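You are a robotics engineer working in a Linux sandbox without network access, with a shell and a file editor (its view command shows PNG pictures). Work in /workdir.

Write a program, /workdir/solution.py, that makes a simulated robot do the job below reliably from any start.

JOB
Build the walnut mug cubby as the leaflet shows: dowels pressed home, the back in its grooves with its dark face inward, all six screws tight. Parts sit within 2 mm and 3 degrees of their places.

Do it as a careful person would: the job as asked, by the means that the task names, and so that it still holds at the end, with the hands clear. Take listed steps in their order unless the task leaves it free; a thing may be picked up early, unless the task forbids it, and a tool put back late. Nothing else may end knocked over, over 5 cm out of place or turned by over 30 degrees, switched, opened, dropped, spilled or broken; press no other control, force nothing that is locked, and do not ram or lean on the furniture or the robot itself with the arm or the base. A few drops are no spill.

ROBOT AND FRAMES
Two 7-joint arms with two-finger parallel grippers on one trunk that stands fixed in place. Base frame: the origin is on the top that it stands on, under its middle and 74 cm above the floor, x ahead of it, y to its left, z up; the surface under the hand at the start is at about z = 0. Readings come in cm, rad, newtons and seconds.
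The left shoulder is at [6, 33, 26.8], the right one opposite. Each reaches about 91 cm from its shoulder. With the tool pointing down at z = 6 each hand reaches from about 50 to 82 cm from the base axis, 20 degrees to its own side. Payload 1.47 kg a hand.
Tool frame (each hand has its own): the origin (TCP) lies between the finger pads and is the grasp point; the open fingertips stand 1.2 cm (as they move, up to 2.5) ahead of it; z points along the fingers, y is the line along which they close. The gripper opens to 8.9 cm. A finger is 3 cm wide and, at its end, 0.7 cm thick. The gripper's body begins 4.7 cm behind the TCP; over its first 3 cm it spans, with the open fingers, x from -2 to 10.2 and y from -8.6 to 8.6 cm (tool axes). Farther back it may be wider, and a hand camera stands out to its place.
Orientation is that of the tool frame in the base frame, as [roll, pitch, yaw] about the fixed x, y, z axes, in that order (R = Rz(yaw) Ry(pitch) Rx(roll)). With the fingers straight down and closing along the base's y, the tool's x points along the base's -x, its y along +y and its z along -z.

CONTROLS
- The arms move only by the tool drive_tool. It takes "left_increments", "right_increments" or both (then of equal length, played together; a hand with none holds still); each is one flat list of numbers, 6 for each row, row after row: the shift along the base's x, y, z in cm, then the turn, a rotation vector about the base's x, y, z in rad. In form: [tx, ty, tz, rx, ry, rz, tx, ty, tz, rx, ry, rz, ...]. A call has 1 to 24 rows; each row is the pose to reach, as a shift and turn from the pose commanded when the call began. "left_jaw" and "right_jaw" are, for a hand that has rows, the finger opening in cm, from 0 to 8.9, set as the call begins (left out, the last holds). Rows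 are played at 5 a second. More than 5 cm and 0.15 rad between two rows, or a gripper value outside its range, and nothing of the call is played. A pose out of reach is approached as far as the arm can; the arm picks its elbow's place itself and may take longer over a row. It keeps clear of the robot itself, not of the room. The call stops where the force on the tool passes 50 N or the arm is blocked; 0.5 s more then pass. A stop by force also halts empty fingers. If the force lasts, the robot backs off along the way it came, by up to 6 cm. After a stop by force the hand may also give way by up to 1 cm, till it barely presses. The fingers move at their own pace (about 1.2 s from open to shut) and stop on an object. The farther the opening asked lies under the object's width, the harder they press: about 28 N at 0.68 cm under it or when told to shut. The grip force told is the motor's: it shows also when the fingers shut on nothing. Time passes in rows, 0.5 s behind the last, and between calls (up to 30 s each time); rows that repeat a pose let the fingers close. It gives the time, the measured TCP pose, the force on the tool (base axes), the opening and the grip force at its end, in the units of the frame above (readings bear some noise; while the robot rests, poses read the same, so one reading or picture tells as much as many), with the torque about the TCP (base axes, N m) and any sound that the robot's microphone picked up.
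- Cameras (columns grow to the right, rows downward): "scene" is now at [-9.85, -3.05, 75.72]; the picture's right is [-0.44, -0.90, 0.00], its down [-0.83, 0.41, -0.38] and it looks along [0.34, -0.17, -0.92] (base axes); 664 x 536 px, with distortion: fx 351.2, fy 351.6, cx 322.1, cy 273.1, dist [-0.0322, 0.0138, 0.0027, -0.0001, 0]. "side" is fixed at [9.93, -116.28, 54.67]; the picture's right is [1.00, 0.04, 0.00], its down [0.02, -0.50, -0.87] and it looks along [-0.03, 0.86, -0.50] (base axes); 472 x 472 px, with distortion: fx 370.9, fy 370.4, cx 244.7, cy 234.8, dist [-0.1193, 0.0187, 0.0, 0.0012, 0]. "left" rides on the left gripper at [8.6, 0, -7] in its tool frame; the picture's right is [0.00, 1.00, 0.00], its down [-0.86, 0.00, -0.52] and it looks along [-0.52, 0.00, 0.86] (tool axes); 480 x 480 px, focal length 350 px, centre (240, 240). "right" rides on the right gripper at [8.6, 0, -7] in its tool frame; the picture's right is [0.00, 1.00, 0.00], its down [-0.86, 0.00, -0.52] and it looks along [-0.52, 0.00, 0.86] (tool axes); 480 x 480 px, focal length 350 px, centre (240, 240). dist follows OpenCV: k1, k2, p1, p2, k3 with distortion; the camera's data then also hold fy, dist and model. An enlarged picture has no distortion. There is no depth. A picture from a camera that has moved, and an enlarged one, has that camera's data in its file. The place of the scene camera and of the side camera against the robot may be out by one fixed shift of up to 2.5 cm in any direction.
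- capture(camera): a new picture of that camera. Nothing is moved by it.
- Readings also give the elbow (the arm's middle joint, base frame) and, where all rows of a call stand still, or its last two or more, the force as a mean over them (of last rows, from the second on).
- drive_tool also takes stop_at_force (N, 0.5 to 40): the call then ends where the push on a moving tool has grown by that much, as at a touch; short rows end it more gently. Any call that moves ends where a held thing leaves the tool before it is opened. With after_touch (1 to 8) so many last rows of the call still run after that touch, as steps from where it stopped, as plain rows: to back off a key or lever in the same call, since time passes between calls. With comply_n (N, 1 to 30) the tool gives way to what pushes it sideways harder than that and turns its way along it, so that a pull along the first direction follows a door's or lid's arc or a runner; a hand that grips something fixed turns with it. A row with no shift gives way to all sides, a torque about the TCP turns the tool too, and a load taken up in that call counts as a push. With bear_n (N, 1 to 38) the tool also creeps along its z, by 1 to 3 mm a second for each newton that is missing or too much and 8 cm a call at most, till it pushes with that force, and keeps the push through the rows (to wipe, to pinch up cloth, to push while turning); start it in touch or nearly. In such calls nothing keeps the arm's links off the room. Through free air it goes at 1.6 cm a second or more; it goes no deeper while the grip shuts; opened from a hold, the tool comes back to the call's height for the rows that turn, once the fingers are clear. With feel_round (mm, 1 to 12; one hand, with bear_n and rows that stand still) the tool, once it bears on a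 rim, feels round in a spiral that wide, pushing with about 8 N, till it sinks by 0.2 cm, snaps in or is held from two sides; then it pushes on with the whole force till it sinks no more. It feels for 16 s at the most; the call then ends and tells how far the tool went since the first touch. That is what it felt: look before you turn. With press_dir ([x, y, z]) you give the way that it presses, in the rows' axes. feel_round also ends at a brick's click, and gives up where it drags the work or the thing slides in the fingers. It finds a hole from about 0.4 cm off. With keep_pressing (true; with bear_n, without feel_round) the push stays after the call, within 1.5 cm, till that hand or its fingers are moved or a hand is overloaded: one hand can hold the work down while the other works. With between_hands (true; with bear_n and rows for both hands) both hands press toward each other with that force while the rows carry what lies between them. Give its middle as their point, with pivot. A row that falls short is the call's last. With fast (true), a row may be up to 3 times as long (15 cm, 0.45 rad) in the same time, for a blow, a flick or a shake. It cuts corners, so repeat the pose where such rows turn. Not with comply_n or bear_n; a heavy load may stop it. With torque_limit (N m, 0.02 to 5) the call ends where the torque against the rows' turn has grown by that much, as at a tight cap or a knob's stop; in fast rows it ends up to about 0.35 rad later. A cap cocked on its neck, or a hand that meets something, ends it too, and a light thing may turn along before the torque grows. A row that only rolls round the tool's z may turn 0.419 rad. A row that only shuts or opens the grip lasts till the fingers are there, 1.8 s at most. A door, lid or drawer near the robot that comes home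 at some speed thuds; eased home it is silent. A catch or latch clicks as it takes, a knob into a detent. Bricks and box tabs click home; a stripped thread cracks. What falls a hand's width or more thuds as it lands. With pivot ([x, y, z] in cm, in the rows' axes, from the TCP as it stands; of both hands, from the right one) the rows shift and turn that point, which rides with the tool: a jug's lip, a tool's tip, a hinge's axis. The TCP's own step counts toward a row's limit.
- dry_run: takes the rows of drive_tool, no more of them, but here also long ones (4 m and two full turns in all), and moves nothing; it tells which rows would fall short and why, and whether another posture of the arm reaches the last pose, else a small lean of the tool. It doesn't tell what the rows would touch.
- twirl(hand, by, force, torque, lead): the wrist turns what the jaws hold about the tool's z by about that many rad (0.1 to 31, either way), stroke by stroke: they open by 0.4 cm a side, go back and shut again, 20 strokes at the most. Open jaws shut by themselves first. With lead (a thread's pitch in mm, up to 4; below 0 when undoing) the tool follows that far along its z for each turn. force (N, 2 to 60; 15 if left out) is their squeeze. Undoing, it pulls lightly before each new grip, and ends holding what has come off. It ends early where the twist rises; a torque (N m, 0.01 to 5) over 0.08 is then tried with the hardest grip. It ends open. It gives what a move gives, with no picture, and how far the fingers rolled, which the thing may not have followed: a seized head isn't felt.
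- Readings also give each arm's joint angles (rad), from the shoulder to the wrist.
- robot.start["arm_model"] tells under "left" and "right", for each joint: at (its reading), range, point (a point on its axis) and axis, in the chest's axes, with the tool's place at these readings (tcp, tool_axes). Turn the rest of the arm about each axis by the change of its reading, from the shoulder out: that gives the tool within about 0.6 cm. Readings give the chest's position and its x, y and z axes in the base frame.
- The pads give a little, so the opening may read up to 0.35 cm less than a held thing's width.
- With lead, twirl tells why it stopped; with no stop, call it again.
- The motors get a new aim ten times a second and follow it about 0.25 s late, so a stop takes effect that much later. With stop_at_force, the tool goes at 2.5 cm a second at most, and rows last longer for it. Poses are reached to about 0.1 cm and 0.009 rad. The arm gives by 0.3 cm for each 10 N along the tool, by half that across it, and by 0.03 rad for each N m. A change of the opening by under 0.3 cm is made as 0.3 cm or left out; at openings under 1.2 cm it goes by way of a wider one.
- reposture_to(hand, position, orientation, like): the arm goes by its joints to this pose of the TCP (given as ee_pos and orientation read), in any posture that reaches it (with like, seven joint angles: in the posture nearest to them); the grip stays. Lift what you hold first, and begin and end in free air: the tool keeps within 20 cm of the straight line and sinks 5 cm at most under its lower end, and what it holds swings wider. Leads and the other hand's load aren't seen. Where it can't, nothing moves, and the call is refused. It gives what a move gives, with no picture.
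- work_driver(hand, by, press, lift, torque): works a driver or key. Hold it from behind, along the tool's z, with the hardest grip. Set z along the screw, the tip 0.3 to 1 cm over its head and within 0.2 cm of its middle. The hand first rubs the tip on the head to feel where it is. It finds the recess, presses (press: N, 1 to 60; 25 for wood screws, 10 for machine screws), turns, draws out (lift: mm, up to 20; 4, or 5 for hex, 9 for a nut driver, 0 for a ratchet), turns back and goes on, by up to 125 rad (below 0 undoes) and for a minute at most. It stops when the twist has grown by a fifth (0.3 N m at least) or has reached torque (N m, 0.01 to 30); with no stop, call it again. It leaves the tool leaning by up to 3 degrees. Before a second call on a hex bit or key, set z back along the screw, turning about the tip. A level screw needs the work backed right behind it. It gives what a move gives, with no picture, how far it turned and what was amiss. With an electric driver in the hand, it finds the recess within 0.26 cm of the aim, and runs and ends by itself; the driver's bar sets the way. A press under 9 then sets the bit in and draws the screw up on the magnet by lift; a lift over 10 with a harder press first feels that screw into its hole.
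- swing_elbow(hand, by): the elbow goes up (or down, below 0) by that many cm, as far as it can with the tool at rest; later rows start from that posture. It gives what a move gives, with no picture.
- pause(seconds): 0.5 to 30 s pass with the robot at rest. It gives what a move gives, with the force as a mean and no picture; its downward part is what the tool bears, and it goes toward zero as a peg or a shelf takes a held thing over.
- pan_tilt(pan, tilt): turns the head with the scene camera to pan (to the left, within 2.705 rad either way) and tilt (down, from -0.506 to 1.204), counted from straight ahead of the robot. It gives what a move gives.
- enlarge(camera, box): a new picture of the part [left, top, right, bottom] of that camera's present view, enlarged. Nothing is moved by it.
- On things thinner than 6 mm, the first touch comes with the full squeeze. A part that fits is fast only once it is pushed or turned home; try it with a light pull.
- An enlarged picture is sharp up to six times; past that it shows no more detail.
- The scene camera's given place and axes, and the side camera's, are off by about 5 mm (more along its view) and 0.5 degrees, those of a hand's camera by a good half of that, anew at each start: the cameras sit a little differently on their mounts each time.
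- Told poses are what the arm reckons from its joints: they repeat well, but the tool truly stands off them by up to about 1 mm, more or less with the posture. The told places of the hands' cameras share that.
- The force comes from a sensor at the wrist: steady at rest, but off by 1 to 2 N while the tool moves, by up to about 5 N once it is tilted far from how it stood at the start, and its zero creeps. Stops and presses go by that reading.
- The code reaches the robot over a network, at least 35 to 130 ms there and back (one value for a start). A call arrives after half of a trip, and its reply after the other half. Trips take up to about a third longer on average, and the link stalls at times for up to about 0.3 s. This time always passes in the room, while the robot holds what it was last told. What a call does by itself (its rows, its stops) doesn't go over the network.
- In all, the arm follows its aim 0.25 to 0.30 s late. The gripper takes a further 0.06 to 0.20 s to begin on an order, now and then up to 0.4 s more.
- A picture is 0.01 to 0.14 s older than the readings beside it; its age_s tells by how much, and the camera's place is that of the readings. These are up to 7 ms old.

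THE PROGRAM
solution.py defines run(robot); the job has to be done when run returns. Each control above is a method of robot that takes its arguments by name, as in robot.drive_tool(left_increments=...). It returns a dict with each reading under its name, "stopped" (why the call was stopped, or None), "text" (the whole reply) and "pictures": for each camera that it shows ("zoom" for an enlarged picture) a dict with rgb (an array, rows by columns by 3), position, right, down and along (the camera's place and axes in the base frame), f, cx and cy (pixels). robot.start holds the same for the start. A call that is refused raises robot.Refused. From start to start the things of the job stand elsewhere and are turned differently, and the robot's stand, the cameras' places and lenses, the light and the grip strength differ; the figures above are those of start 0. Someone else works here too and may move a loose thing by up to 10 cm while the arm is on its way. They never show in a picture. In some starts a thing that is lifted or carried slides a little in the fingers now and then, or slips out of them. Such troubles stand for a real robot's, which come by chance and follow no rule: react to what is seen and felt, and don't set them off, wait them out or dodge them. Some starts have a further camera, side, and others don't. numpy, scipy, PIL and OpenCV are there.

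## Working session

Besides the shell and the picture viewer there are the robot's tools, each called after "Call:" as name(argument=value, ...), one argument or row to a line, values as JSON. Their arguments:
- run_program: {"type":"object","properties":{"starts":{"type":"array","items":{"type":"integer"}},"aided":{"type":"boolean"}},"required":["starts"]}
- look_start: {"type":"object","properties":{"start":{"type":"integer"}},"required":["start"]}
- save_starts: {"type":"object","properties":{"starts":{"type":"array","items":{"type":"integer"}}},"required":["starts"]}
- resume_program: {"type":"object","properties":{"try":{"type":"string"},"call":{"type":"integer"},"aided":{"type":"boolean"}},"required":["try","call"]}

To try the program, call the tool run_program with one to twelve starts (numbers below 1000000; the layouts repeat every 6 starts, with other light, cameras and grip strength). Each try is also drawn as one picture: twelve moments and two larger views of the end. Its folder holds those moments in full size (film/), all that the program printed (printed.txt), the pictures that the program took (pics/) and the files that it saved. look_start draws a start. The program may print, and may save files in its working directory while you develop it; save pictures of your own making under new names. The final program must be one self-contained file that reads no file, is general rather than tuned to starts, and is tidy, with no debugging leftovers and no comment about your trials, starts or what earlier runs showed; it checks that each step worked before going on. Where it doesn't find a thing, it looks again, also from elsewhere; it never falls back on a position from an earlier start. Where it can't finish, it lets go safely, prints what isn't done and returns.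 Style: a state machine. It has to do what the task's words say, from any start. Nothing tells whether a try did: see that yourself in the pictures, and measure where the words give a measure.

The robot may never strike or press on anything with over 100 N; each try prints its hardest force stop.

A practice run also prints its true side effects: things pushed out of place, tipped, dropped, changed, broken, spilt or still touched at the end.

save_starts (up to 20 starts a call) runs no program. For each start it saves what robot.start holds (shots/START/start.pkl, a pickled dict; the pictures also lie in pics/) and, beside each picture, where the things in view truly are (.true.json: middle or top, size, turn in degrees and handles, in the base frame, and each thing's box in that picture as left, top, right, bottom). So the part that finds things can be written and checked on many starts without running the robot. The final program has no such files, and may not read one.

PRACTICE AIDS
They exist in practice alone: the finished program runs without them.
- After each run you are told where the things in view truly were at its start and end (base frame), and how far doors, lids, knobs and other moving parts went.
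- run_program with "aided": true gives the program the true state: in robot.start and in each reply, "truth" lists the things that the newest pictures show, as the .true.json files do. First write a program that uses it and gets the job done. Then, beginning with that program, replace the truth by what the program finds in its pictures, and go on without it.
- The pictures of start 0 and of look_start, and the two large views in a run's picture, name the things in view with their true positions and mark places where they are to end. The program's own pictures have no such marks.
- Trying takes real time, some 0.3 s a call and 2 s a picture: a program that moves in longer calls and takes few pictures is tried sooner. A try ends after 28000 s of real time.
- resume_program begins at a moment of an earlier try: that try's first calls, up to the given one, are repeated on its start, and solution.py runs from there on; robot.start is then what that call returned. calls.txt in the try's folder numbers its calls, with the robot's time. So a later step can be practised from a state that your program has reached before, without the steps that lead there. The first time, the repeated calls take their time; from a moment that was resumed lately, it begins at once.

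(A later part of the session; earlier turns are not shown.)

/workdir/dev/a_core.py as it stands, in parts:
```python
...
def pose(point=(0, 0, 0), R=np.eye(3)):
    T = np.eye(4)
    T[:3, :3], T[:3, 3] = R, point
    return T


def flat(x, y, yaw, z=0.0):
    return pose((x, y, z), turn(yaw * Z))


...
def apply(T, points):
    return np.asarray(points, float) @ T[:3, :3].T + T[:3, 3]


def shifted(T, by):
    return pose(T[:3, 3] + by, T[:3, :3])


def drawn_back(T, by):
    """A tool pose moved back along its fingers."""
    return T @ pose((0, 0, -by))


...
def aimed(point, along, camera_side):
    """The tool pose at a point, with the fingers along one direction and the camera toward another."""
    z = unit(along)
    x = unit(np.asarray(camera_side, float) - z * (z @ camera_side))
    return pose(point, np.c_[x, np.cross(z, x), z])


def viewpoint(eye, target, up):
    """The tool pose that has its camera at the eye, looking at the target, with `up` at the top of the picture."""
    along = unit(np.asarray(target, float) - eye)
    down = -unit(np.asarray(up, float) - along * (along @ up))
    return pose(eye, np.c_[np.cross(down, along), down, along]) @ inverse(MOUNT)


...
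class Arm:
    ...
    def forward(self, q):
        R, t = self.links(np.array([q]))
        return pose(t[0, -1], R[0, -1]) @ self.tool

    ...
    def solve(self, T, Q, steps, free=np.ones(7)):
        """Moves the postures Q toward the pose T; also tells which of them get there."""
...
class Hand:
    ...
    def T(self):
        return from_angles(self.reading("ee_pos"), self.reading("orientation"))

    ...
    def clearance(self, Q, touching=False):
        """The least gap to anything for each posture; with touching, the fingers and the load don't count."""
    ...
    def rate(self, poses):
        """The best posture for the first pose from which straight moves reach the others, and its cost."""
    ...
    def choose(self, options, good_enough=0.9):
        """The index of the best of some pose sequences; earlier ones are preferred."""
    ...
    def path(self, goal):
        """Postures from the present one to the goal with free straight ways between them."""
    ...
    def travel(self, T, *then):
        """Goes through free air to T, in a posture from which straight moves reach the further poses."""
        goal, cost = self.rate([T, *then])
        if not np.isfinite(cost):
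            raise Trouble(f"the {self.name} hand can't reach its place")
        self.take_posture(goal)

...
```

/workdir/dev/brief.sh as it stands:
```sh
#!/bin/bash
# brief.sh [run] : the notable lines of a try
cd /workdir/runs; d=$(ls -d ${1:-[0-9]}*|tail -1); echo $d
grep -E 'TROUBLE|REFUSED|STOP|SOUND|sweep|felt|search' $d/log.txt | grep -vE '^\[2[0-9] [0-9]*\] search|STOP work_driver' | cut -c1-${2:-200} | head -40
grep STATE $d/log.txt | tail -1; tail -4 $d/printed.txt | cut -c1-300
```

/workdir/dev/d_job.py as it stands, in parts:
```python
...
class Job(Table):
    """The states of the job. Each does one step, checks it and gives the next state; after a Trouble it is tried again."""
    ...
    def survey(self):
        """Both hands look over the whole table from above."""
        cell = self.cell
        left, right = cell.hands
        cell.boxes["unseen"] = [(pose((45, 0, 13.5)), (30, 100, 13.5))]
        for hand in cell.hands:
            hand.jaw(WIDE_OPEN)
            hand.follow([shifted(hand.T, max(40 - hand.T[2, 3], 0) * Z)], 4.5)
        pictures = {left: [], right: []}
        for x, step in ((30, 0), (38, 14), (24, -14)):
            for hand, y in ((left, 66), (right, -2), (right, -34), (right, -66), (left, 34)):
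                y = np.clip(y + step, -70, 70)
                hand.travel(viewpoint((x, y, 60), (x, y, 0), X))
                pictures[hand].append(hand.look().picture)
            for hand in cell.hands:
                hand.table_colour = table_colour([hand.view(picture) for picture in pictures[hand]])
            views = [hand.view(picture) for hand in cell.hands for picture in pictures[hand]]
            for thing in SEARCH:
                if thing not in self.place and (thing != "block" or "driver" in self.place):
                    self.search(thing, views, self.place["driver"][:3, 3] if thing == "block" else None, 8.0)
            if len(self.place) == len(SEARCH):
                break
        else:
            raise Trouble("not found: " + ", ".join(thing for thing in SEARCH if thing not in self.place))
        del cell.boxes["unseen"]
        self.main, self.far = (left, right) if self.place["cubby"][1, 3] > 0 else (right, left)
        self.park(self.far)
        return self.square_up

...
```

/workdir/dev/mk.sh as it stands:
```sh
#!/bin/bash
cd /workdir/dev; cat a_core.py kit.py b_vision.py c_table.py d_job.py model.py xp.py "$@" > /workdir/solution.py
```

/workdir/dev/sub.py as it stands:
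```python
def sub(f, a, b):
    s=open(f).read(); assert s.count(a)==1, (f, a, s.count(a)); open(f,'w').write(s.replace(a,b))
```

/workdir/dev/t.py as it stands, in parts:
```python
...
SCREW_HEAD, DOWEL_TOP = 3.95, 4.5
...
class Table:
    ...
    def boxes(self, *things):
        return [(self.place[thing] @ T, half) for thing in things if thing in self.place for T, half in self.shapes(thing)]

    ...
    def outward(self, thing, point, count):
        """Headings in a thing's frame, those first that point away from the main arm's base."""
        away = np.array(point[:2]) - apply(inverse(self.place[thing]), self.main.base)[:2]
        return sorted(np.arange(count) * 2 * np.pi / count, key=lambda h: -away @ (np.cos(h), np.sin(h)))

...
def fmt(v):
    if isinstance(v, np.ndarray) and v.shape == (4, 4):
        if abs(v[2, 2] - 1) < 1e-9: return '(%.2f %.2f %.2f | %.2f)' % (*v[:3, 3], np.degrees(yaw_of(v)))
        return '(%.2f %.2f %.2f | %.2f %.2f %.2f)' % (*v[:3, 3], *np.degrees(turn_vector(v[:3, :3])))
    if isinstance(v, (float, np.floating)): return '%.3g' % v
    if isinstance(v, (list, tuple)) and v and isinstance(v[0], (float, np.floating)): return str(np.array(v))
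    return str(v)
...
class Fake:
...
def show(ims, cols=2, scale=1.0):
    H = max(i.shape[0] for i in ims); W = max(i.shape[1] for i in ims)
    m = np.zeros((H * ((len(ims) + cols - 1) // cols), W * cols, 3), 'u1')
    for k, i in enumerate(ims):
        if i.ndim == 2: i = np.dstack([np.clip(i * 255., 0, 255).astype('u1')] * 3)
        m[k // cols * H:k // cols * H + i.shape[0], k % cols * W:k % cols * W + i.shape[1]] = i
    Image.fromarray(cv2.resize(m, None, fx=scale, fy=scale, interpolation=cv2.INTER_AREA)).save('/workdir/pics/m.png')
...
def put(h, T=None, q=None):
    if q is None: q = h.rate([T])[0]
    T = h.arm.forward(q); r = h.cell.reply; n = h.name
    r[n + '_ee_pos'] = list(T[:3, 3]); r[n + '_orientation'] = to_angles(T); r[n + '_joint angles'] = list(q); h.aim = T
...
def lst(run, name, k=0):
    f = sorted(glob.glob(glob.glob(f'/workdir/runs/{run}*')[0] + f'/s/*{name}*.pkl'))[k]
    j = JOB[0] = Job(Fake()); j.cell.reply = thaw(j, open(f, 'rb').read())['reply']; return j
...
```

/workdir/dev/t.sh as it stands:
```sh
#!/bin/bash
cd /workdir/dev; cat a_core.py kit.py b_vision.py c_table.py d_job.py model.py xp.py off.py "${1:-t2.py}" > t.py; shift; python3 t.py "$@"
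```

```bash
cd /workdir/dev; python3 - <<'E'
from sub import sub
sub('d_job.py','[(pose((45, 0, 13.5)), (30, 100, 13.5))]','[(pose((45, 0, 10)), (30, 100, 10)), (pose((50, 0, 13.5)), (25, 100, 13.5))]')
E
cat > t4.py <<'E'
def fake_travel(h):
    def tp(goal):
        way=h.path(np.array(goal)); print('  ',h.name,len(way),np.round(goal,2)); put(h,q=np.array(goal))
    return tp
for k in (0,1,2,3,4,5):
    j=JOB[0]=Job(Fake(k)); c=j.cell; c.reply=dict(c.reply); left,right=c.hands; print(k)
    c.boxes["unseen"] = [(pose((45, 0, 10)), (30, 100, 10)), (pose((50, 0, 13.5)), (25, 100, 13.5))]
    for h in c.hands:
        h.take_posture=fake_travel(h); put(h,q=h.arm.solve(shifted(h.T,(40-h.T[2,3])*Z),[h.q],20)[0][0])
    for x, step in ((30, 0), (38, 14), (24, -14))[:3 if k==0 else 1]:
        for hand, y in ((left, 66), (right, -2), (right, -34), (right, -66), (left, 34)):
            y = np.clip(y + step, -70, 70)
            hand.travel(viewpoint((x, y, 60), (x, y, 0), X))
E
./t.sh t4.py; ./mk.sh
```

```text
0
   left 2 [-1.35 -0.38  0.    1.77  0.53  1.61 -1.29]
   right 2 [ 1.34 -0.44  0.    1.82 -0.53  1.62  1.28]
   right 2 [-0.13 -1.17  0.    2.22  0.07  1.55 -0.11]
   right 2 [-1.35 -0.38  0.    1.77  0.53  1.61 -1.29]
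   left 2 [-0.13 -1.17  0.    2.22  0.07  1.55 -0.12]
   left 2 [-1.17 -0.18  0.    1.61  0.5   1.49 -1.15]
   right 2 [ 1.24  0.09  0.    1.3  -0.51  1.56  1.19]
   right 2 [ 0.68 -0.81  0.    2.1  -0.34  1.42  0.66]
   right 2 [-0.87 -0.68  0.    2.02  0.41  1.44 -0.85]
   left 2 [-0.75 -0.77  0.    2.08  0.36  1.42 -0.73]
   left 2 [-1.56 -0.82  0.    2.03  0.57  1.87 -1.37]
   right 2 [ 1.56 -0.87  0.    2.05 -0.58  1.9   1.35]
   right 2 [-1.57 -0.93  0.    2.07  0.59  1.94 -1.34]
   right 2 [-1.55 -0.27  0.    1.66  0.55  1.71 -1.45]
   left 2 [ 1.59 -0.98  0.    2.09 -0.6   1.98  1.33]
1
   left 2 [-1.35 -0.38  0.    1.77  0.53  1.61 -1.29]
   right 2 [ 1.34 -0.44  0.    1.82 -0.53  1.61  1.28]
   right 2 [-0.13 -1.17  0.    2.22  0.07  1.55 -0.12]
   right 2 [-1.35 -0.38  0.    1.77  0.53  1.61 -1.29]
   left 2 [-0.13 -1.17  0.    2.22  0.07  1.55 -0.11]
2
   left 2 [-1.35 -0.38  0.    1.77  0.53  1.61 -1.29]
   right 2 [ 1.34 -0.44  0.    1.82 -0.53  1.62  1.28]
   right 2 [-0.13 -1.17  0.    2.22  0.07  1.55 -0.11]
   right 2 [-1.35 -0.38  0.    1.77  0.53  1.61 -1.29]
   left 2 [-0.13 -1.17  0.    2.22  0.07  1.55 -0.12]
3
   left 2 [-1.35 -0.38  0.    1.77  0.53  1.61 -1.29]
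   right 2 [ 1.34 -0.44  0.    1.82 -0.53  1.62  1.28]
   right 2 [-0.13 -1.17  0.    2.22  0.07  1.55 -0.11]
   right 2 [-1.35 -0.38  0.    1.77  0.53  1.61 -1.29]
   left 2 [-0.13 -1.17  0.    2.22  0.07  1.55 -0.11]
4
   left 2 [-1.35 -0.38  0.    1.77  0.53  1.61 -1.29]
   right 2 [ 1.34 -0.44  0.    1.82 -0.53  1.62  1.28]
   right 2 [-0.13 -1.17  0.    2.22  0.07  1.55 -0.12]
   right 2 [-1.35 -0.38  0.    1.77  0.53  1.61 -1.29]
   left 2 [-0.13 -1.17  0.    2.22  0.07  1.55 -0.12]
5
   left 2 [-1.35 -0.38  0.    1.77  0.53  1.61 -1.29]
   right 2 [ 1.34 -0.44  0.    1.82 -0.53  1.62  1.28]
   right 2 [-0.13 -1.17  0.    2.22  0.07  1.55 -0.11]
   right 2 [-1.35 -0.38  0.    1.77  0.53  1.61 -1.29]
   left 2 [-0.13 -1.17  0.    2.22  0.07  1.55 -0.11]
```

Call:
run_program(
  starts=[7],
)

```text
start 7: the program ran to its end; ended at 1198 s after 665 calls; force stops 0; side effects: none; picture: runs/055_start7/film.png
truly, at the start (base frame, cm): cubby bottom middle [22.3, 27.4, 0.8], turned -90.0 degrees; cubby side middle [26.8, 73.3, 8.3], turned 5.0 degrees; cubby side middle [27.8, 62.3, 8.3], turned 5.0 degrees; cubby divider middle [27.3, 67.8, 7.7], turned 5.0 degrees; cubby back middle [28.3, 57.1, 10.5], turned 5.0 degrees; cubby top middle [26.2, 79.2, 8.3], turned 5.0 degrees; wooden dowel middle [8.1, -9.9, 3.0], turned -95.0 degrees; wooden dowel middle [7.8, -12.9, 3.0], turned -95.0 degrees; wooden dowel middle [11.6, -4.2, 3.0], turned -95.0 degrees; wooden dowel middle [11.3, -7.2, 3.0], turned -95.0 degrees; cross screwdriver middle [31.0, -5.9, 10.1], turned -90.0 degrees; electric cross screwdriver middle [30.9, -14.3, 15.9], turned -90.0 degrees; way bar (green end pushed in: it drives in; red: o middle [30.4, -14.3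, 10.8], slid to 0.5 (shut -0.5, open 0.5); tool block middle [31.0, -10.0, 3.5], turned -90.0 degrees; leaflet middle [58.1, 22.5, 13.3], turned -99.0 degrees; board holder middle [27.3, 68.3, 2.0], turned -85.0 degrees
truly, at the end (base frame, cm): cubby bottom middle [27.9, 23.7, 0.8], turned -86.0 degrees; cubby side middle [26.8, 39.9, 10.8], turned -86.0 degrees; cubby side middle [28.9, 7.6, 10.8], turned 99.0 degrees; cubby divider middle [27.2, 23.7, 10.8], turned -164.0 degrees; cubby back middle [34.4, 24.1, 10.7], turned -86.0 degrees; cubby top middle [27.9, 23.7, 20.7], turned -86.0 degrees; wood screw middle [12.1, 1.7, 2.3], turned -95.0 degrees; wood screw middle [11.8, -1.2, 2.3], turned -95.0 degrees
truly, parts that move: way bar (green end pushed in: it drives in; red: o slides from -5 (shut) to 5 (open) mm: 5 at the start, -4.7 to 5 on the way, -4.7 at the end; electric cross screwdriver shaft turns from 0 (shut) to 360 (open) degrees: -0.3 at the start, -0.3 to -0.3 on the way, -0.3 at the end
fetch_screw: what the left hand held has slipped out
Not done: 0 dowels, 6 screws, parts []
```

```bash
cd /workdir/dev; ./brief.sh
```

```text
055_start7
[44 77] search cubby (28.21 24.12 0.00 | 3.08) 0.931
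[662 1190] SOUND None thud, click
[662 1190] STOP drive_tool stopped in row 6 (left hand): the held thing left the tool; the commanded pose is now the measured one [0.1 0.3 0.1] [ 0.6  0.4 -0.2]
[662 1192] TROUBLE fetch_screw what the left hand held has slipped out stopped in row 6 (left hand): the held thing left the tool; the commanded pose is now the measured one
[662 1192] STATE give_up top [-4.8 16.2 21.5] real 659
fetch_screw: what the left hand held has slipped out
Not done: 0 dowels, 6 screws, parts []
```

```bash
cd /workdir/dev; grep -v '   press' ../runs/055_start7/log.txt | awk -F'[][ ]' '$2>=560' | cut -c1-230; tail -12 ../runs/055_start7/calls.txt | cut -c1-260
```

```text
[566 1023] held left 0 [ 0.162 -0.227  0.205  0.01  -0.003 -0.001] share 0.916 0.916 doubt [0.076 0.058 0.157 0.004 0.006 0.003]
[569 1025] held left 0 [ 0.017  0.058  0.159 -0.002 -0.003  0.002] share 0.956 0.956 doubt [0.035 0.022 0.027 0.002 0.002 0.001]
[571 1029] took [-0.001  0.059  0.04 ] [1.6 0.6 0.4]
[574 1033] STATE turn_top top [3.5 0.  1.6] real 566
[582 1059] STATE lay_top top [3.5 0.  1.6] real 581
[588 1072] over [ 0.033  0.059  0.265  0.002  0.023  0.006 -0.015  0.057  0.005] [1.    0.925] 186 (-2.59 -2.67 24.71 | -0.35 0.22 1.11) [0.079 0.069 0.081 0.009 0.004 0.013 0.041 0.044 0.001]
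[591 1074] over [ 0.022  0.044  0.018  0.008  0.003 -0.003 -0.    -0.    -0.   ] [1. 1.] 23 (-0.40 0.00 22.64 | -0.67 0.22 -0.12) [0.039 0.064 0.046 0.005 0.001 0.005 0.    0.    0.   ]
[594 1077] over [-0.007  0.032  0.017  0.001  0.     0.001 -0.     0.     0.   ] [0.988 0.848] 33 (-0.45 0.01 21.73 | -0.28 0.01 -0.03) [0.039 0.066 0.046 0.005 0.001 0.005 0.    0.    0.   ]
[597 1080] over [ 0.011 -0.001  0.037  0.001 -0.001 -0.006 -0.     0.     0.   ] [0.994 0.576] 33 (-0.41 0.04 21.09 | 0.04 -1.04 -0.07) [0.04  0.067 0.046 0.005 0.001 0.005 0.    0.    0.   ]
[600 1084] over [ 0.062  0.011  0.015 -0.002  0.001 -0.     0.     0.     0.   ] [1. 0.] 0 (0.10 -0.05 20.80 | 0.06 -0.23 0.09) [0.05  0.068 0.048 0.005 0.001 0.005 0.    0.    0.   ]
[603 1086] over [-0.024 -0.005 -0.01   0.003  0.002  0.006  0.     0.     0.   ] [1. 0.] 0 (0.10 -0.04 20.80 | -0.03 -0.01 0.08) [0.05  0.067 0.047 0.005 0.001 0.005 0.    0.    0.   ]
[604 1089] STATE leave_top top [3.5 0.  1.6] real 609
[610 1104] STATE true_top top [3.5 0.  1.6] real 615
[618 1115] laid top [ 0.058 -0.002  0.001  0.099  0.122 -0.001] [0.854 0.956 0.979 0.995] [0.013 0.011 0.001 0.016 0.018 0.002]
[625 1131] STATE true_top top [3.5 0.  1.6] real 627
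[630 1139] track cubby [ 0.089 -0.022  0.006] share 0.963 [1.    0.863] doubt [0.007 0.01  0.001]
[637 1149] laid top [-0.099  0.    -0.002  0.11   0.025  0.001] [0.896 0.897 1.    1.   ] [0.013 0.011 0.001 0.015 0.017 0.001]
[642 1160] height [ 4.5  0.  21.5] -0.12
[643 1161] STATE fetch_driver top [-4.8 16.2 21.5] real 641
[647 1167] track block [ 0.063 -0.167 -0.055] share 0.89 [0.89] doubt [0.016 0.031 0.003]
[651 1171] driver [ 30.827 -14.344] [4.115 4.09 ] 89.6
[656 1181] STATE gauge_bit top [-4.8 16.2 21.5] real 651
[659 1185] driver slide -0.0284 -0.0119
[659 1185] bit 0.429 [ 0.    -0.084]
[659 1185] tip [ 0.124 -0.013 18.73 ] [-0.208 -3.145]
[660 1187] STATE fetch_screw top [-4.8 16.2 21.5] real 654
[662 1190] SOUND None thud, click
[662 1190] STOP drive_tool stopped in row 6 (left hand): the held thing left the tool; the commanded pose is now the measured one [0.1 0.3 0.1] [ 0.6  0.4 -0.2]
[662 1192] TROUBLE fetch_screw what the left hand held has slipped out stopped in row 6 (left hand): the held thing left the tool; the commanded pose is now the measured one
[662 1192] STATE give_up top [-4.8 16.2 21.5] real 659
654 1180.2 s drive_tool
655 1181.2 s pause
656 1181.3 s enlarge
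657 1184.4 s drive_tool
658 1185.4 s pause
659 1185.5 s enlarge
660 1186.9 s drive_tool
661 1190.2 s drive_tool
662 1192.0 s drive_tool
663 1195.7 s drive_tool
664 1197.4 s reposture_to
665 1198.3 s drive_tool
```

View /workdir/runs/055_start7/film.png

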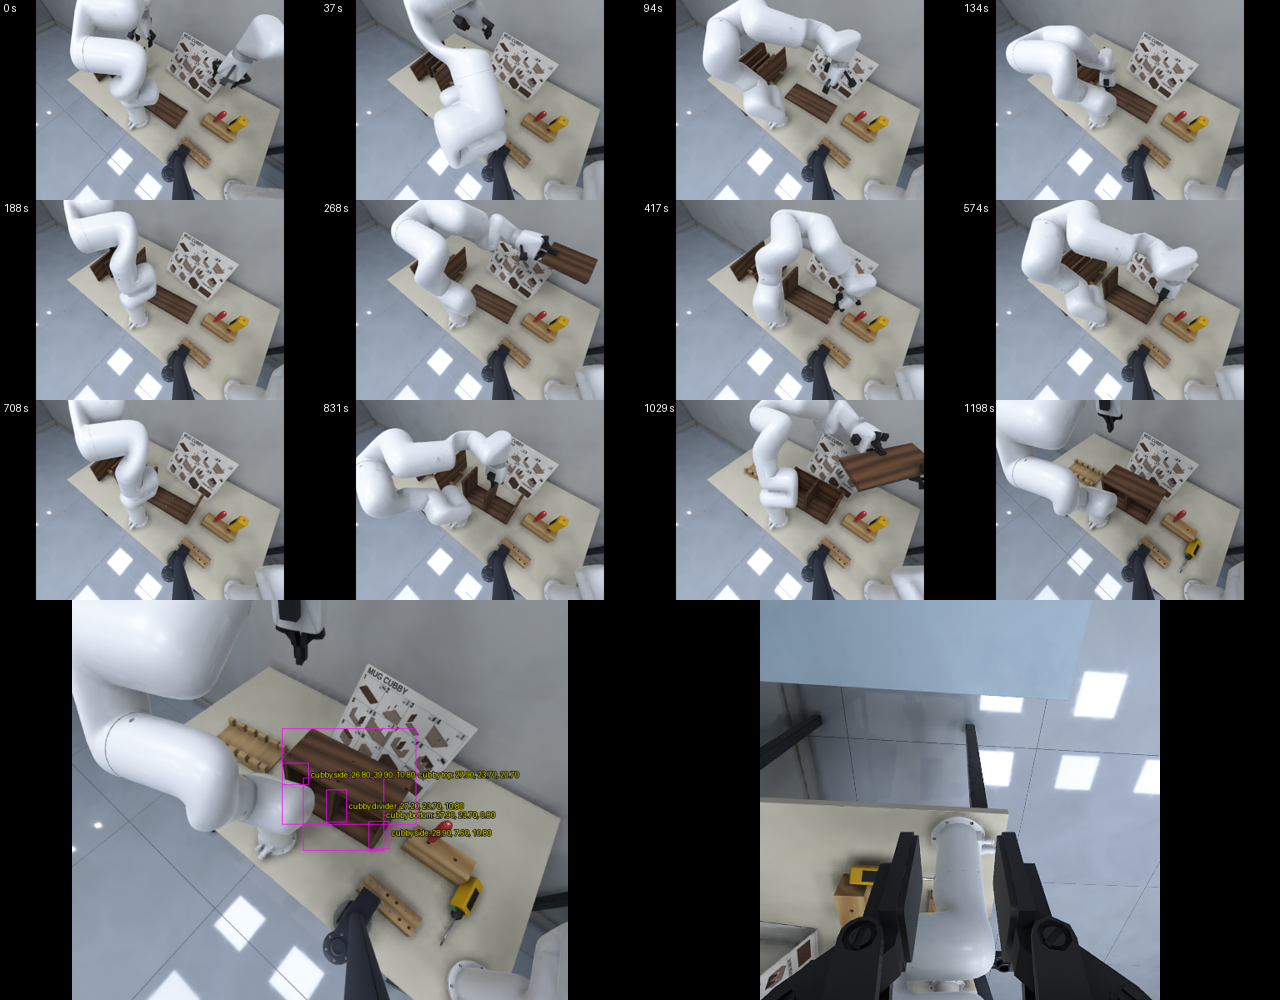

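```bash
cd /workdir/dev; ls ../runs/055_start7/ ../runs/055_start7/film; ls ../runs/055_start7/pics | tail -8; cat > t2.py <<'E'
j=lst('055','fetch_screw'); m=j.main
print('from',fmt(m.T),m.q.round(2), m.opening, j.screws)
pin=j.screws[0]; point=(*pin,SCREW_HEAD)
options = [flat(*point[:2], heading, point[2]) @ aimed((0, 0, 0), -Z, X) @ pose(-j.tip) for heading in j.outward('stand', point, 8)]
targets=[j.place['stand']@o for o in options]; b=m.choose([[drawn_back(T,3.5),T] for T in targets])
goal,c=m.rate([drawn_back(targets[b],3.5),targets[b]]); way=m.path(goal)
for a,b_ in zip(way,way[1:]):
    print('seg')
    for q in np.linspace(a,b_,7):
        T=m.arm.forward(q); print(fmt(T), 'tip',apply(T,j.tip).round(1), m.clearance(q[None]).round(1), q.round(2))
k=lst('055','give_up'); print('lost at',fmt(k.main.T),k.main.q.round(2), k.cell.reply['text'][:1500])
E
./t.sh t2.py
```

```text
../runs/055_start7/:
calls.txt
film
film.png
log.txt
pics
printed.txt
s
solution.py
v

../runs/055_start7/film:
00_0s.png
01_37s.png
02_94s.png
03_134s.png
04_188s.png
05_268s.png
06_417s.png
07_574s.png
08_708s.png
09_831s.png
10_1029s.png
11_1198s.png
706_left.json
706_left.png
710_zoom.json
710_zoom.png
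715_zoom.json
715_zoom.png
718_zoom.json
718_zoom.png
from (30.80 -14.34 39.72 | -179.45 0.99 -0.00) [ 1.12  0.26 -0.04  1.23  0.    1.66  1.07] 4.21 [(1.5, -4.5), (1.5, 4.5), (1.5, -7.5), (-1.5, -1.5), (-1.5, 1.5), (1.5, 7.5)]
seg
(30.73 -14.34 39.80 | -179.55 1.07 -0.10) tip [ 30.9 -14.2  21.1] [1.3] [ 1.12  0.26 -0.04  1.23  0.    1.66  1.07]
(29.41 -14.83 39.76 | 179.40 -5.70 -0.63) tip [ 29.4 -15.   21. ] [1.2] [ 1.14  0.24 -0.04  1.26  0.02  1.64  1.04]
(28.08 -15.28 39.72 | 178.23 -10.22 -1.33) tip [ 27.9 -15.7  21. ] [1.5] [ 1.16  0.22 -0.04  1.29  0.03  1.62  1.01]
(26.74 -15.67 39.67 | 176.94 -14.65 -2.02) tip [ 26.4 -16.4  21. ] [2.6] [ 1.18  0.2  -0.04  1.32  0.05  1.6   0.98]
(25.40 -16.03 39.61 | 175.54 -18.98 -2.67) tip [ 24.8 -17.1  20.9] [3.9] [ 1.2   0.18 -0.04  1.35  0.06  1.58  0.95]
(24.04 -16.34 39.56 | 174.04 -23.21 -3.31) tip [ 23.3 -17.7  20.9] [5.5] [ 1.22  0.16 -0.04  1.38  0.08  1.56  0.92]
(22.69 -16.61 39.49 | 172.44 -27.33 -3.92) tip [ 21.7 -18.2  20.9] [5.9] [ 1.24  0.14 -0.04  1.41  0.09  1.53  0.89]
seg
(22.69 -16.61 39.49 | 172.44 -27.33 -3.92) tip [ 21.7 -18.2  20.9] [5.9] [ 1.24  0.14 -0.04  1.41  0.09  1.53  0.89]
(21.73 -14.95 37.29 | 172.81 -36.06 -6.97) tip [ 20.2 -15.7  18.6] [5.5] [ 1.24  0.1  -0.04  1.51  0.1   1.52  0.79]
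(20.72 -13.14 35.10 | 172.47 -44.76 -10.42) tip [ 18.6 -13.1  16.5] [5.3] [ 1.25  0.06 -0.05  1.61  0.11  1.52  0.69]
(19.65 -11.18 32.92 | -171.26 53.31 14.22) tip [ 17.  -10.3  14.4] [6.1] [ 1.26  0.02 -0.05  1.71  0.12  1.51  0.59]
(18.53 -9.08 30.76 | -166.96 60.81 18.07) tip [15.2 -7.4 12.4] [7.8] [ 1.27 -0.01 -0.06  1.81  0.14  1.5   0.49]
(17.35 -6.85 28.64 | -162.49 68.04 22.13) tip [13.5 -4.4 10.5] [5.9] [ 1.27 -0.05 -0.07  1.91  0.15  1.49  0.39]
(16.12 -4.48 26.56 | -157.87 75.00 26.37) tip [11.7 -1.3  8.7] [3.8] [ 1.28 -0.09 -0.07  2.01  0.16  1.48  0.29]
seg
(16.12 -4.48 26.56 | -157.87 75.00 26.37) tip [11.7 -1.3  8.7] [3.8] [ 1.28 -0.09 -0.07  2.01  0.16  1.48  0.29]
(15.50 -5.40 26.34 | -154.14 85.31 22.16) tip [11.9 -2.6  8.2] [3.7] [ 1.31 -0.1  -0.06  2.02  0.13  1.43  0.21]
(14.81 -6.33 26.18 | -149.50 95.45 17.85) tip [12.  -3.9  7.8] [3.3] [ 1.34 -0.1  -0.05  2.04  0.11  1.38  0.13]
(14.03 -7.26 26.09 | -143.94 105.31 13.46) tip [12.  -5.4  7.6] [3.1] [ 1.37 -0.11 -0.04  2.05  0.08  1.33  0.04]
(13.17 -8.21 26.06 | -137.49 114.80 9.01) tip [11.9 -7.   7.4] [2.9] [ 1.39 -0.12 -0.02  2.07  0.05  1.28 -0.04]
(12.20 -9.14 26.09 | -130.16 123.85 4.52) tip [11.6 -8.6  7.4] [2.4] [ 1.42 -0.13 -0.01  2.08  0.03  1.23 -0.12]
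(11.14 -10.06 26.18 | 122.00 -132.35 0.00) tip [ 11.1 -10.2   7.4] [2.1] [ 1.45 -0.14  0.    2.1  -0.    1.19 -0.2 ]
lost at (17.59 -7.33 29.17 | -163.36 66.59 20.71) [ 1.13 -0.04  0.08  1.89  0.14  1.49  0.41] clock: 1192.0
left_ee_pos: [17.59, -7.33, 29.17]
left_orientation: [3.091, 0.232, -0.78]
left_wrist_force: [0.1, 0.3, 0.1]
left_ft_torque: [-0.03, 0.01, 0.01]
left_opening: 1.48
left_grasp_force: 1.3
left_joint angles: [1.129, -0.045, 0.079, 1.887, 0.145, 1.492, 0.407]
left_elbow: [7.3, 29.31, 56.31]
right_ee_pos: [8.03, -67.05, 46.98]
right_orientation: [3.141, 0.002, -1.515]
right_wrist_force: [0.6, 0.4, -0.2]
right_ft_torque: [-0.04, 0.09, -0.01]
right_opening: 3.16
right_grasp_force: 0.1
right_joint angles: [-1.457, -0.344, -0.038, 1.679, -0.014, 1.81, 0.019]
right_elbow: [5.19, -28.12, 56.2]
left joints allow a turn about the tool's z of: [3.316, -2.618]
chest position: [-0.01, -0.0, 26.82]
chest axes: [[1.0, 0.0, 0.0], [0.0, 1.0, 0.0], [0.0, 0.0, 1.0]]
head pan, tilt: [0.674, 1.07]
heard: thud, click
stopped in row 6 (left hand): the held thing left the tool; the commanded pose is now the measured one
```

```bash
cd /workdir/dev; cat > t2.py <<'E'
for n in ('gauge_bit','fetch_screw'):
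    j=lst('055',n); print(j.cell.reply['text'][:420].replace('\n',' | '))
import json
fs=sorted(glob.glob('/workdir/runs/055_start7/pics/*.png'))[-4:]
print(fs)
show([np.array(Image.open(f).convert('RGB').resize((480,480))) for f in fs]+[np.array(Image.open('/workdir/runs/055_start7/film/11_1198s.png').convert('RGB'))],3,1)
E
./t.sh t2.py; grep -E 'held|over' ../runs/055_start7/log.txt | cut -c1-110
```

```text
clock: 1181.2 | left_ee_pos: [30.85, -14.32, 19.33] | left_orientation: [-3.138, -0.005, -0.009] | left_wrist_force: [0.2, 0.0, 0.2] | left_mean force: [0.08, 0.04, 0.17] | left_ft_torque: [0.01, 0.03, 0.0] | left_opening: 4.21 | left_grasp_force: 27.7 | left_joint angles: [1.15, 0.246, -0.066, 1.836, 0.012, 1.061, 1.072] | left_elbow: [11.3, 22.01, 54.01] | right_ee_pos: [8.03, -67.04, 46.98] | right_orientation: [3.141, 0.002, -1.515] | r
clock: 1186.9 | left_ee_pos: [30.8, -14.34, 39.72] | left_orientation: [-3.132, 0.0, -0.011] | left_wrist_force: [0.0, -0.1, -3.4] | left_ft_torque: [0.01, -0.01, -0.02] | left_opening: 4.21 | left_grasp_force: 27.1 | left_joint angles: [1.121, 0.258, -0.038, 1.225, 0.005, 1.665, 1.073] | left_elbow: [11.71, 21.79, 53.81] | right_ee_pos: [8.03, -67.04, 46.98] | right_orientation: [3.141, 0.002, -1.515] | right_wrist_force: [0.3, 0.6, 0.1]
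['/workdir/runs/055_start7/pics/706_left.png', '/workdir/runs/055_start7/pics/710_zoom.png', '/workdir/runs/055_start7/pics/715_zoom.png', '/workdir/runs/055_start7/pics/718_zoom.png']
[134 220] held left 0 [ 0.134  0.223 -0.13   0.007 -0.006  0.006] share 0.817 0.8 doubt [0.199 0.068 0.033 0.0
[137 223] held left 0 [-0.028  0.019  0.006  0.001 -0.    -0.001] share 0.923 0.913 doubt [0.027 0.015 0.012 0
[152 252] held right 0 [ 0.042  0.16  -0.099 -0.01   0.002  0.   ] share 0.925 0.912 doubt [0.029 0.041 0.112 
[155 255] held right 0 [-0.011 -0.018  0.067  0.001  0.    -0.001] share 0.963 0.963 doubt [0.015 0.014 0.02  
[167 279] held left 0 [-0.042 -0.03   0.071 -0.001 -0.    -0.   ] share 0.995 0.995 doubt [0.027 0.026 0.085 0
[279 478] held left 0 [ 0.183  0.199 -0.612  0.013 -0.007  0.007] share 0.763 0.754 doubt [0.169 0.056 0.038 0
[282 481] held left 0 [-0.145  0.075  0.543  0.003  0.004 -0.003] share 0.926 0.913 doubt [0.03  0.017 0.013 0
[295 509] held right 0 [ 0.086  0.151 -0.03  -0.01   0.004 -0.002] share 0.932 0.925 doubt [0.029 0.042 0.113 
[298 512] held right 0 [-0.011  0.006 -0.033 -0.001  0.    -0.001] share 0.966 0.966 doubt [0.014 0.013 0.02  
[311 538] held left 0 [0.028 0.026 0.007 0.002 0.001 0.003] share 0.995 0.995 doubt [0.028 0.03  0.105 0.001 0
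[424 738] held left 0 [ 0.086  0.183 -0.051  0.011 -0.     0.006] share 0.881 0.839 doubt [0.167 0.056 0.036 0
[427 741] held left 0 [-0.073  0.03   0.008  0.001 -0.    -0.   ] share 0.948 0.938 doubt [0.027 0.015 0.012 0
[441 769] held right 0 [ 0.054  0.17  -0.044 -0.014  0.002  0.001] share 0.937 0.937 doubt [0.033 0.042 0.108 
[444 771] held right 0 [-0.011 -0.006  0.053  0.002 -0.    -0.001] share 0.971 0.971 doubt [0.014 0.013 0.021 
[457 797] held left 0 [ 0.014 -0.052  0.046  0.001 -0.002 -0.   ] share 1 1 doubt [0.25  0.029 0.105 0.002 0.0
[510 903] over [ 0.047  0.     0.057 -0.     0.002  0.001  0.022 -0.005 -0.002] [0.945 0.909] 386 (6.54 0.01 3
[513 905] over [-0.039 -0.001 -0.067 -0.001  0.002  0.002 -0.013 -0.016 -0.   ] [0.897 0.92 ] 377 (6.44 0.10 3
[517 913] over [ 0.047 -0.001  0.025  0.002 -0.002  0.001 -0.012 -0.015 -0.002] [0.879 0.924] 357 (6.54 0.12 2
[523 932] over [-0.008 -0.002 -0.018  0.002  0.016  0.001 -0.026 -0.024 -0.001] [0.878 0.918] 352 (6.52 0.26 2
[566 1023] held left 0 [ 0.162 -0.227  0.205  0.01  -0.003 -0.001] share 0.916 0.916 doubt [0.076 0.058 0.157 
[569 1025] held left 0 [ 0.017  0.058  0.159 -0.002 -0.003  0.002] share 0.956 0.956 doubt [0.035 0.022 0.027 
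[588 1072] over [ 0.033  0.059  0.265  0.002  0.023  0.006 -0.015  0.057  0.005] [1.    0.925] 186 (-2.59 -2.6
[591 1074] over [ 0.022  0.044  0.018  0.008  0.003 -0.003 -0.    -0.    -0.   ] [1. 1.] 23 (-0.40 0.00 22.64 
[594 1077] over [-0.007  0.032  0.017  0.001  0.     0.001 -0.     0.     0.   ] [0.988 0.848] 33 (-0.45 0.01 
[597 1080] over [ 0.011 -0.001  0.037  0.001 -0.001 -0.006 -0.     0.     0.   ] [0.994 0.576] 33 (-0.41 0.04 
[600 1084] over [ 0.062  0.011  0.015 -0.002  0.001 -0.     0.     0.     0.   ] [1. 0.] 0 (0.10 -0.05 20.80 |
[603 1086] over [-0.024 -0.005 -0.01   0.003  0.002  0.006  0.     0.     0.   ] [1. 0.] 0 (0.10 -0.04 20.80 |
[662 1190] STOP drive_tool stopped in row 6 (left hand): the held thing left the tool; the commanded pose is n
[662 1192] TROUBLE fetch_screw what the left hand held has slipped out stopped in row 6 (left hand): the held 
```

View /workdir/pics/m.png

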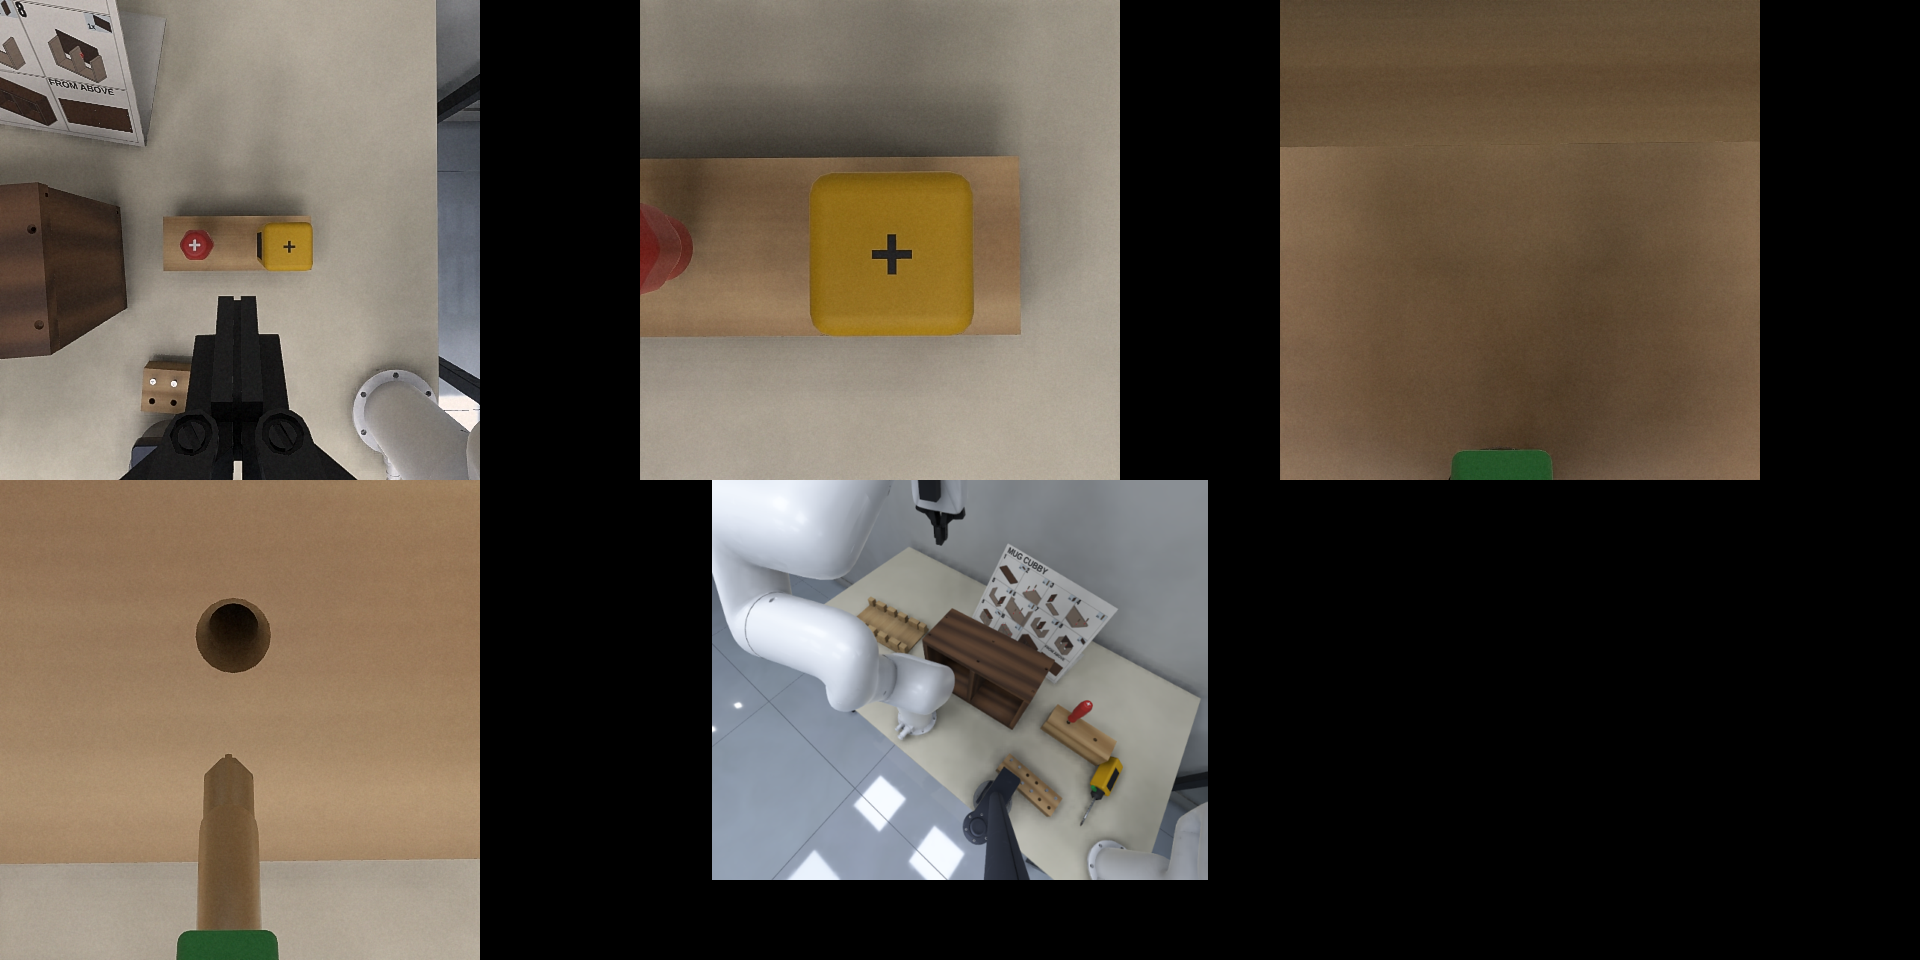

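Call:
run_program(
  starts=[8],
)

```text
start 8: the program ran to its end; ended at 794 s after 434 calls; force stops 0; side effects: none; picture: runs/056_start8/film.png
truly, at the start (base frame, cm): cubby bottom middle [24.1, 23.8, 0.8], turned -78.0 degrees; cubby side middle [19.7, 73.4, 8.3], turned 7.0 degrees; cubby side middle [21.0, 62.5, 8.3], turned 7.0 degrees; cubby divider middle [20.3, 67.9, 7.7], turned 7.0 degrees; cubby back middle [21.6, 57.3, 10.5], turned 7.0 degrees; cubby top middle [19.0, 79.4, 8.3], turned 7.0 degrees; wooden dowel middle [4.7, -10.1, 3.0], turned -53.0 degrees; wooden dowel middle [6.5, -12.5, 3.0], turned -53.0 degrees; wooden dowel middle [11.9, -19.7, 3.0], turned -53.0 degrees; wooden dowel middle [13.7, -22.1, 3.0], turned -53.0 degrees; wooden dowel middle [10.7, -13.1, 3.0], turned -53.0 degrees; wooden dowel middle [12.5, -15.5, 3.0], turned -53.0 degrees; cross screwdriver middle [31.0, -10.9, 10.1], turned -90.0 degrees; electric cross screwdriver middle [30.9, -19.3, 15.9], turned -90.0 degrees; way bar (green end pushed in: it drives in; red: o middle [30.4, -19.3, 10.8], slid to 0.5 (shut -0.5, open 0.5); leaflet middle [51.7, 23.5, 13.3], turned -81.0 degrees
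truly, at the end (base frame, cm): cubby bottom middle [27.9, 23.6, 0.8], turned -84.0 degrees; cubby side middle [26.1, 39.7, 10.8], turned 172.0 degrees; cubby side middle [29.7, 7.5, 10.8], turned -134.0 degrees; cubby divider middle [20.3, 67.9, 7.7], turned 7.0 degrees; cubby back middle [21.6, 57.3, 10.5], turned 7.0 degrees; cubby top middle [19.0, 79.4, 8.3], turned 7.0 degrees; wooden dowel middle [23.1, 23.1, 2.0], turned -114.0 degrees; wooden dowel middle [13.7, -22.1, 3.0], turned -54.0 degrees
truly, parts that move: way bar (green end pushed in: it drives in; red: o slides from -5 (shut) to 5 (open) mm: 5 at the start, 5 to 5 on the way, 5 at the end
fetch_dowel: the left hand doesn't get to its place
fetch_dowel: the left hand can't reach its place
fetch_dowel: the left hand can't reach its place
fetch_dowel: the left hand can't reach its place
fetch_dowel: the left hand can't reach its place
Not done: 1 dowels, 6 screws, parts ['divider', 'back', 'top']
```

```bash
cd /workdir/dev; ./brief.sh
```

```text
056_start8
[42 81] search cubby (28.61 23.64 0.00 | 16.96) 0.924
[67 123] search cubby (28.98 24.23 0.00 | 8.48) 0.921
[98 172] sweep left False want [ 1.05  0.11  0.36  1.68 -0.12  1.47  1.05] got [ 0.86  0.11  0.6   1.53 -0.24  1.56  1.26] None
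[99 175] sweep left False want [ 1.04  0.07  0.37  1.74 -0.15  1.35  1.03] got [ 0.86  0.11  0.6   1.53 -0.24  1.56  1.26] None
[100 177] sweep left False want [ 1.14 -0.01  0.21  2.04 -0.04  1.1   0.73] got [ 0.86  0.11  0.6   1.53 -0.24  1.56  1.26] None
[101 178] sweep left False want [1.27 0.13 0.08 1.95 0.07 1.26 0.6 ] got [ 0.86  0.11  0.6   1.53 -0.24  1.56  1.26] None
[101 178] TROUBLE fetch_dowel the left hand doesn't get to its place None
[428 781] TROUBLE fetch_dowel the left hand can't reach its place None
[429 783] TROUBLE fetch_dowel the left hand can't reach its place None
[430 785] TROUBLE fetch_dowel the left hand can't reach its place None
[431 786] TROUBLE fetch_dowel the left hand can't reach its place None
[431 786] STATE fetch_dowel divider [3.5 0.  1.6] real 485
fetch_dowel: the left hand can't reach its place
fetch_dowel: the left hand can't reach its place
fetch_dowel: the left hand can't reach its place
Not done: 1 dowels, 6 screws, parts ['divider', 'back', 'top']
```

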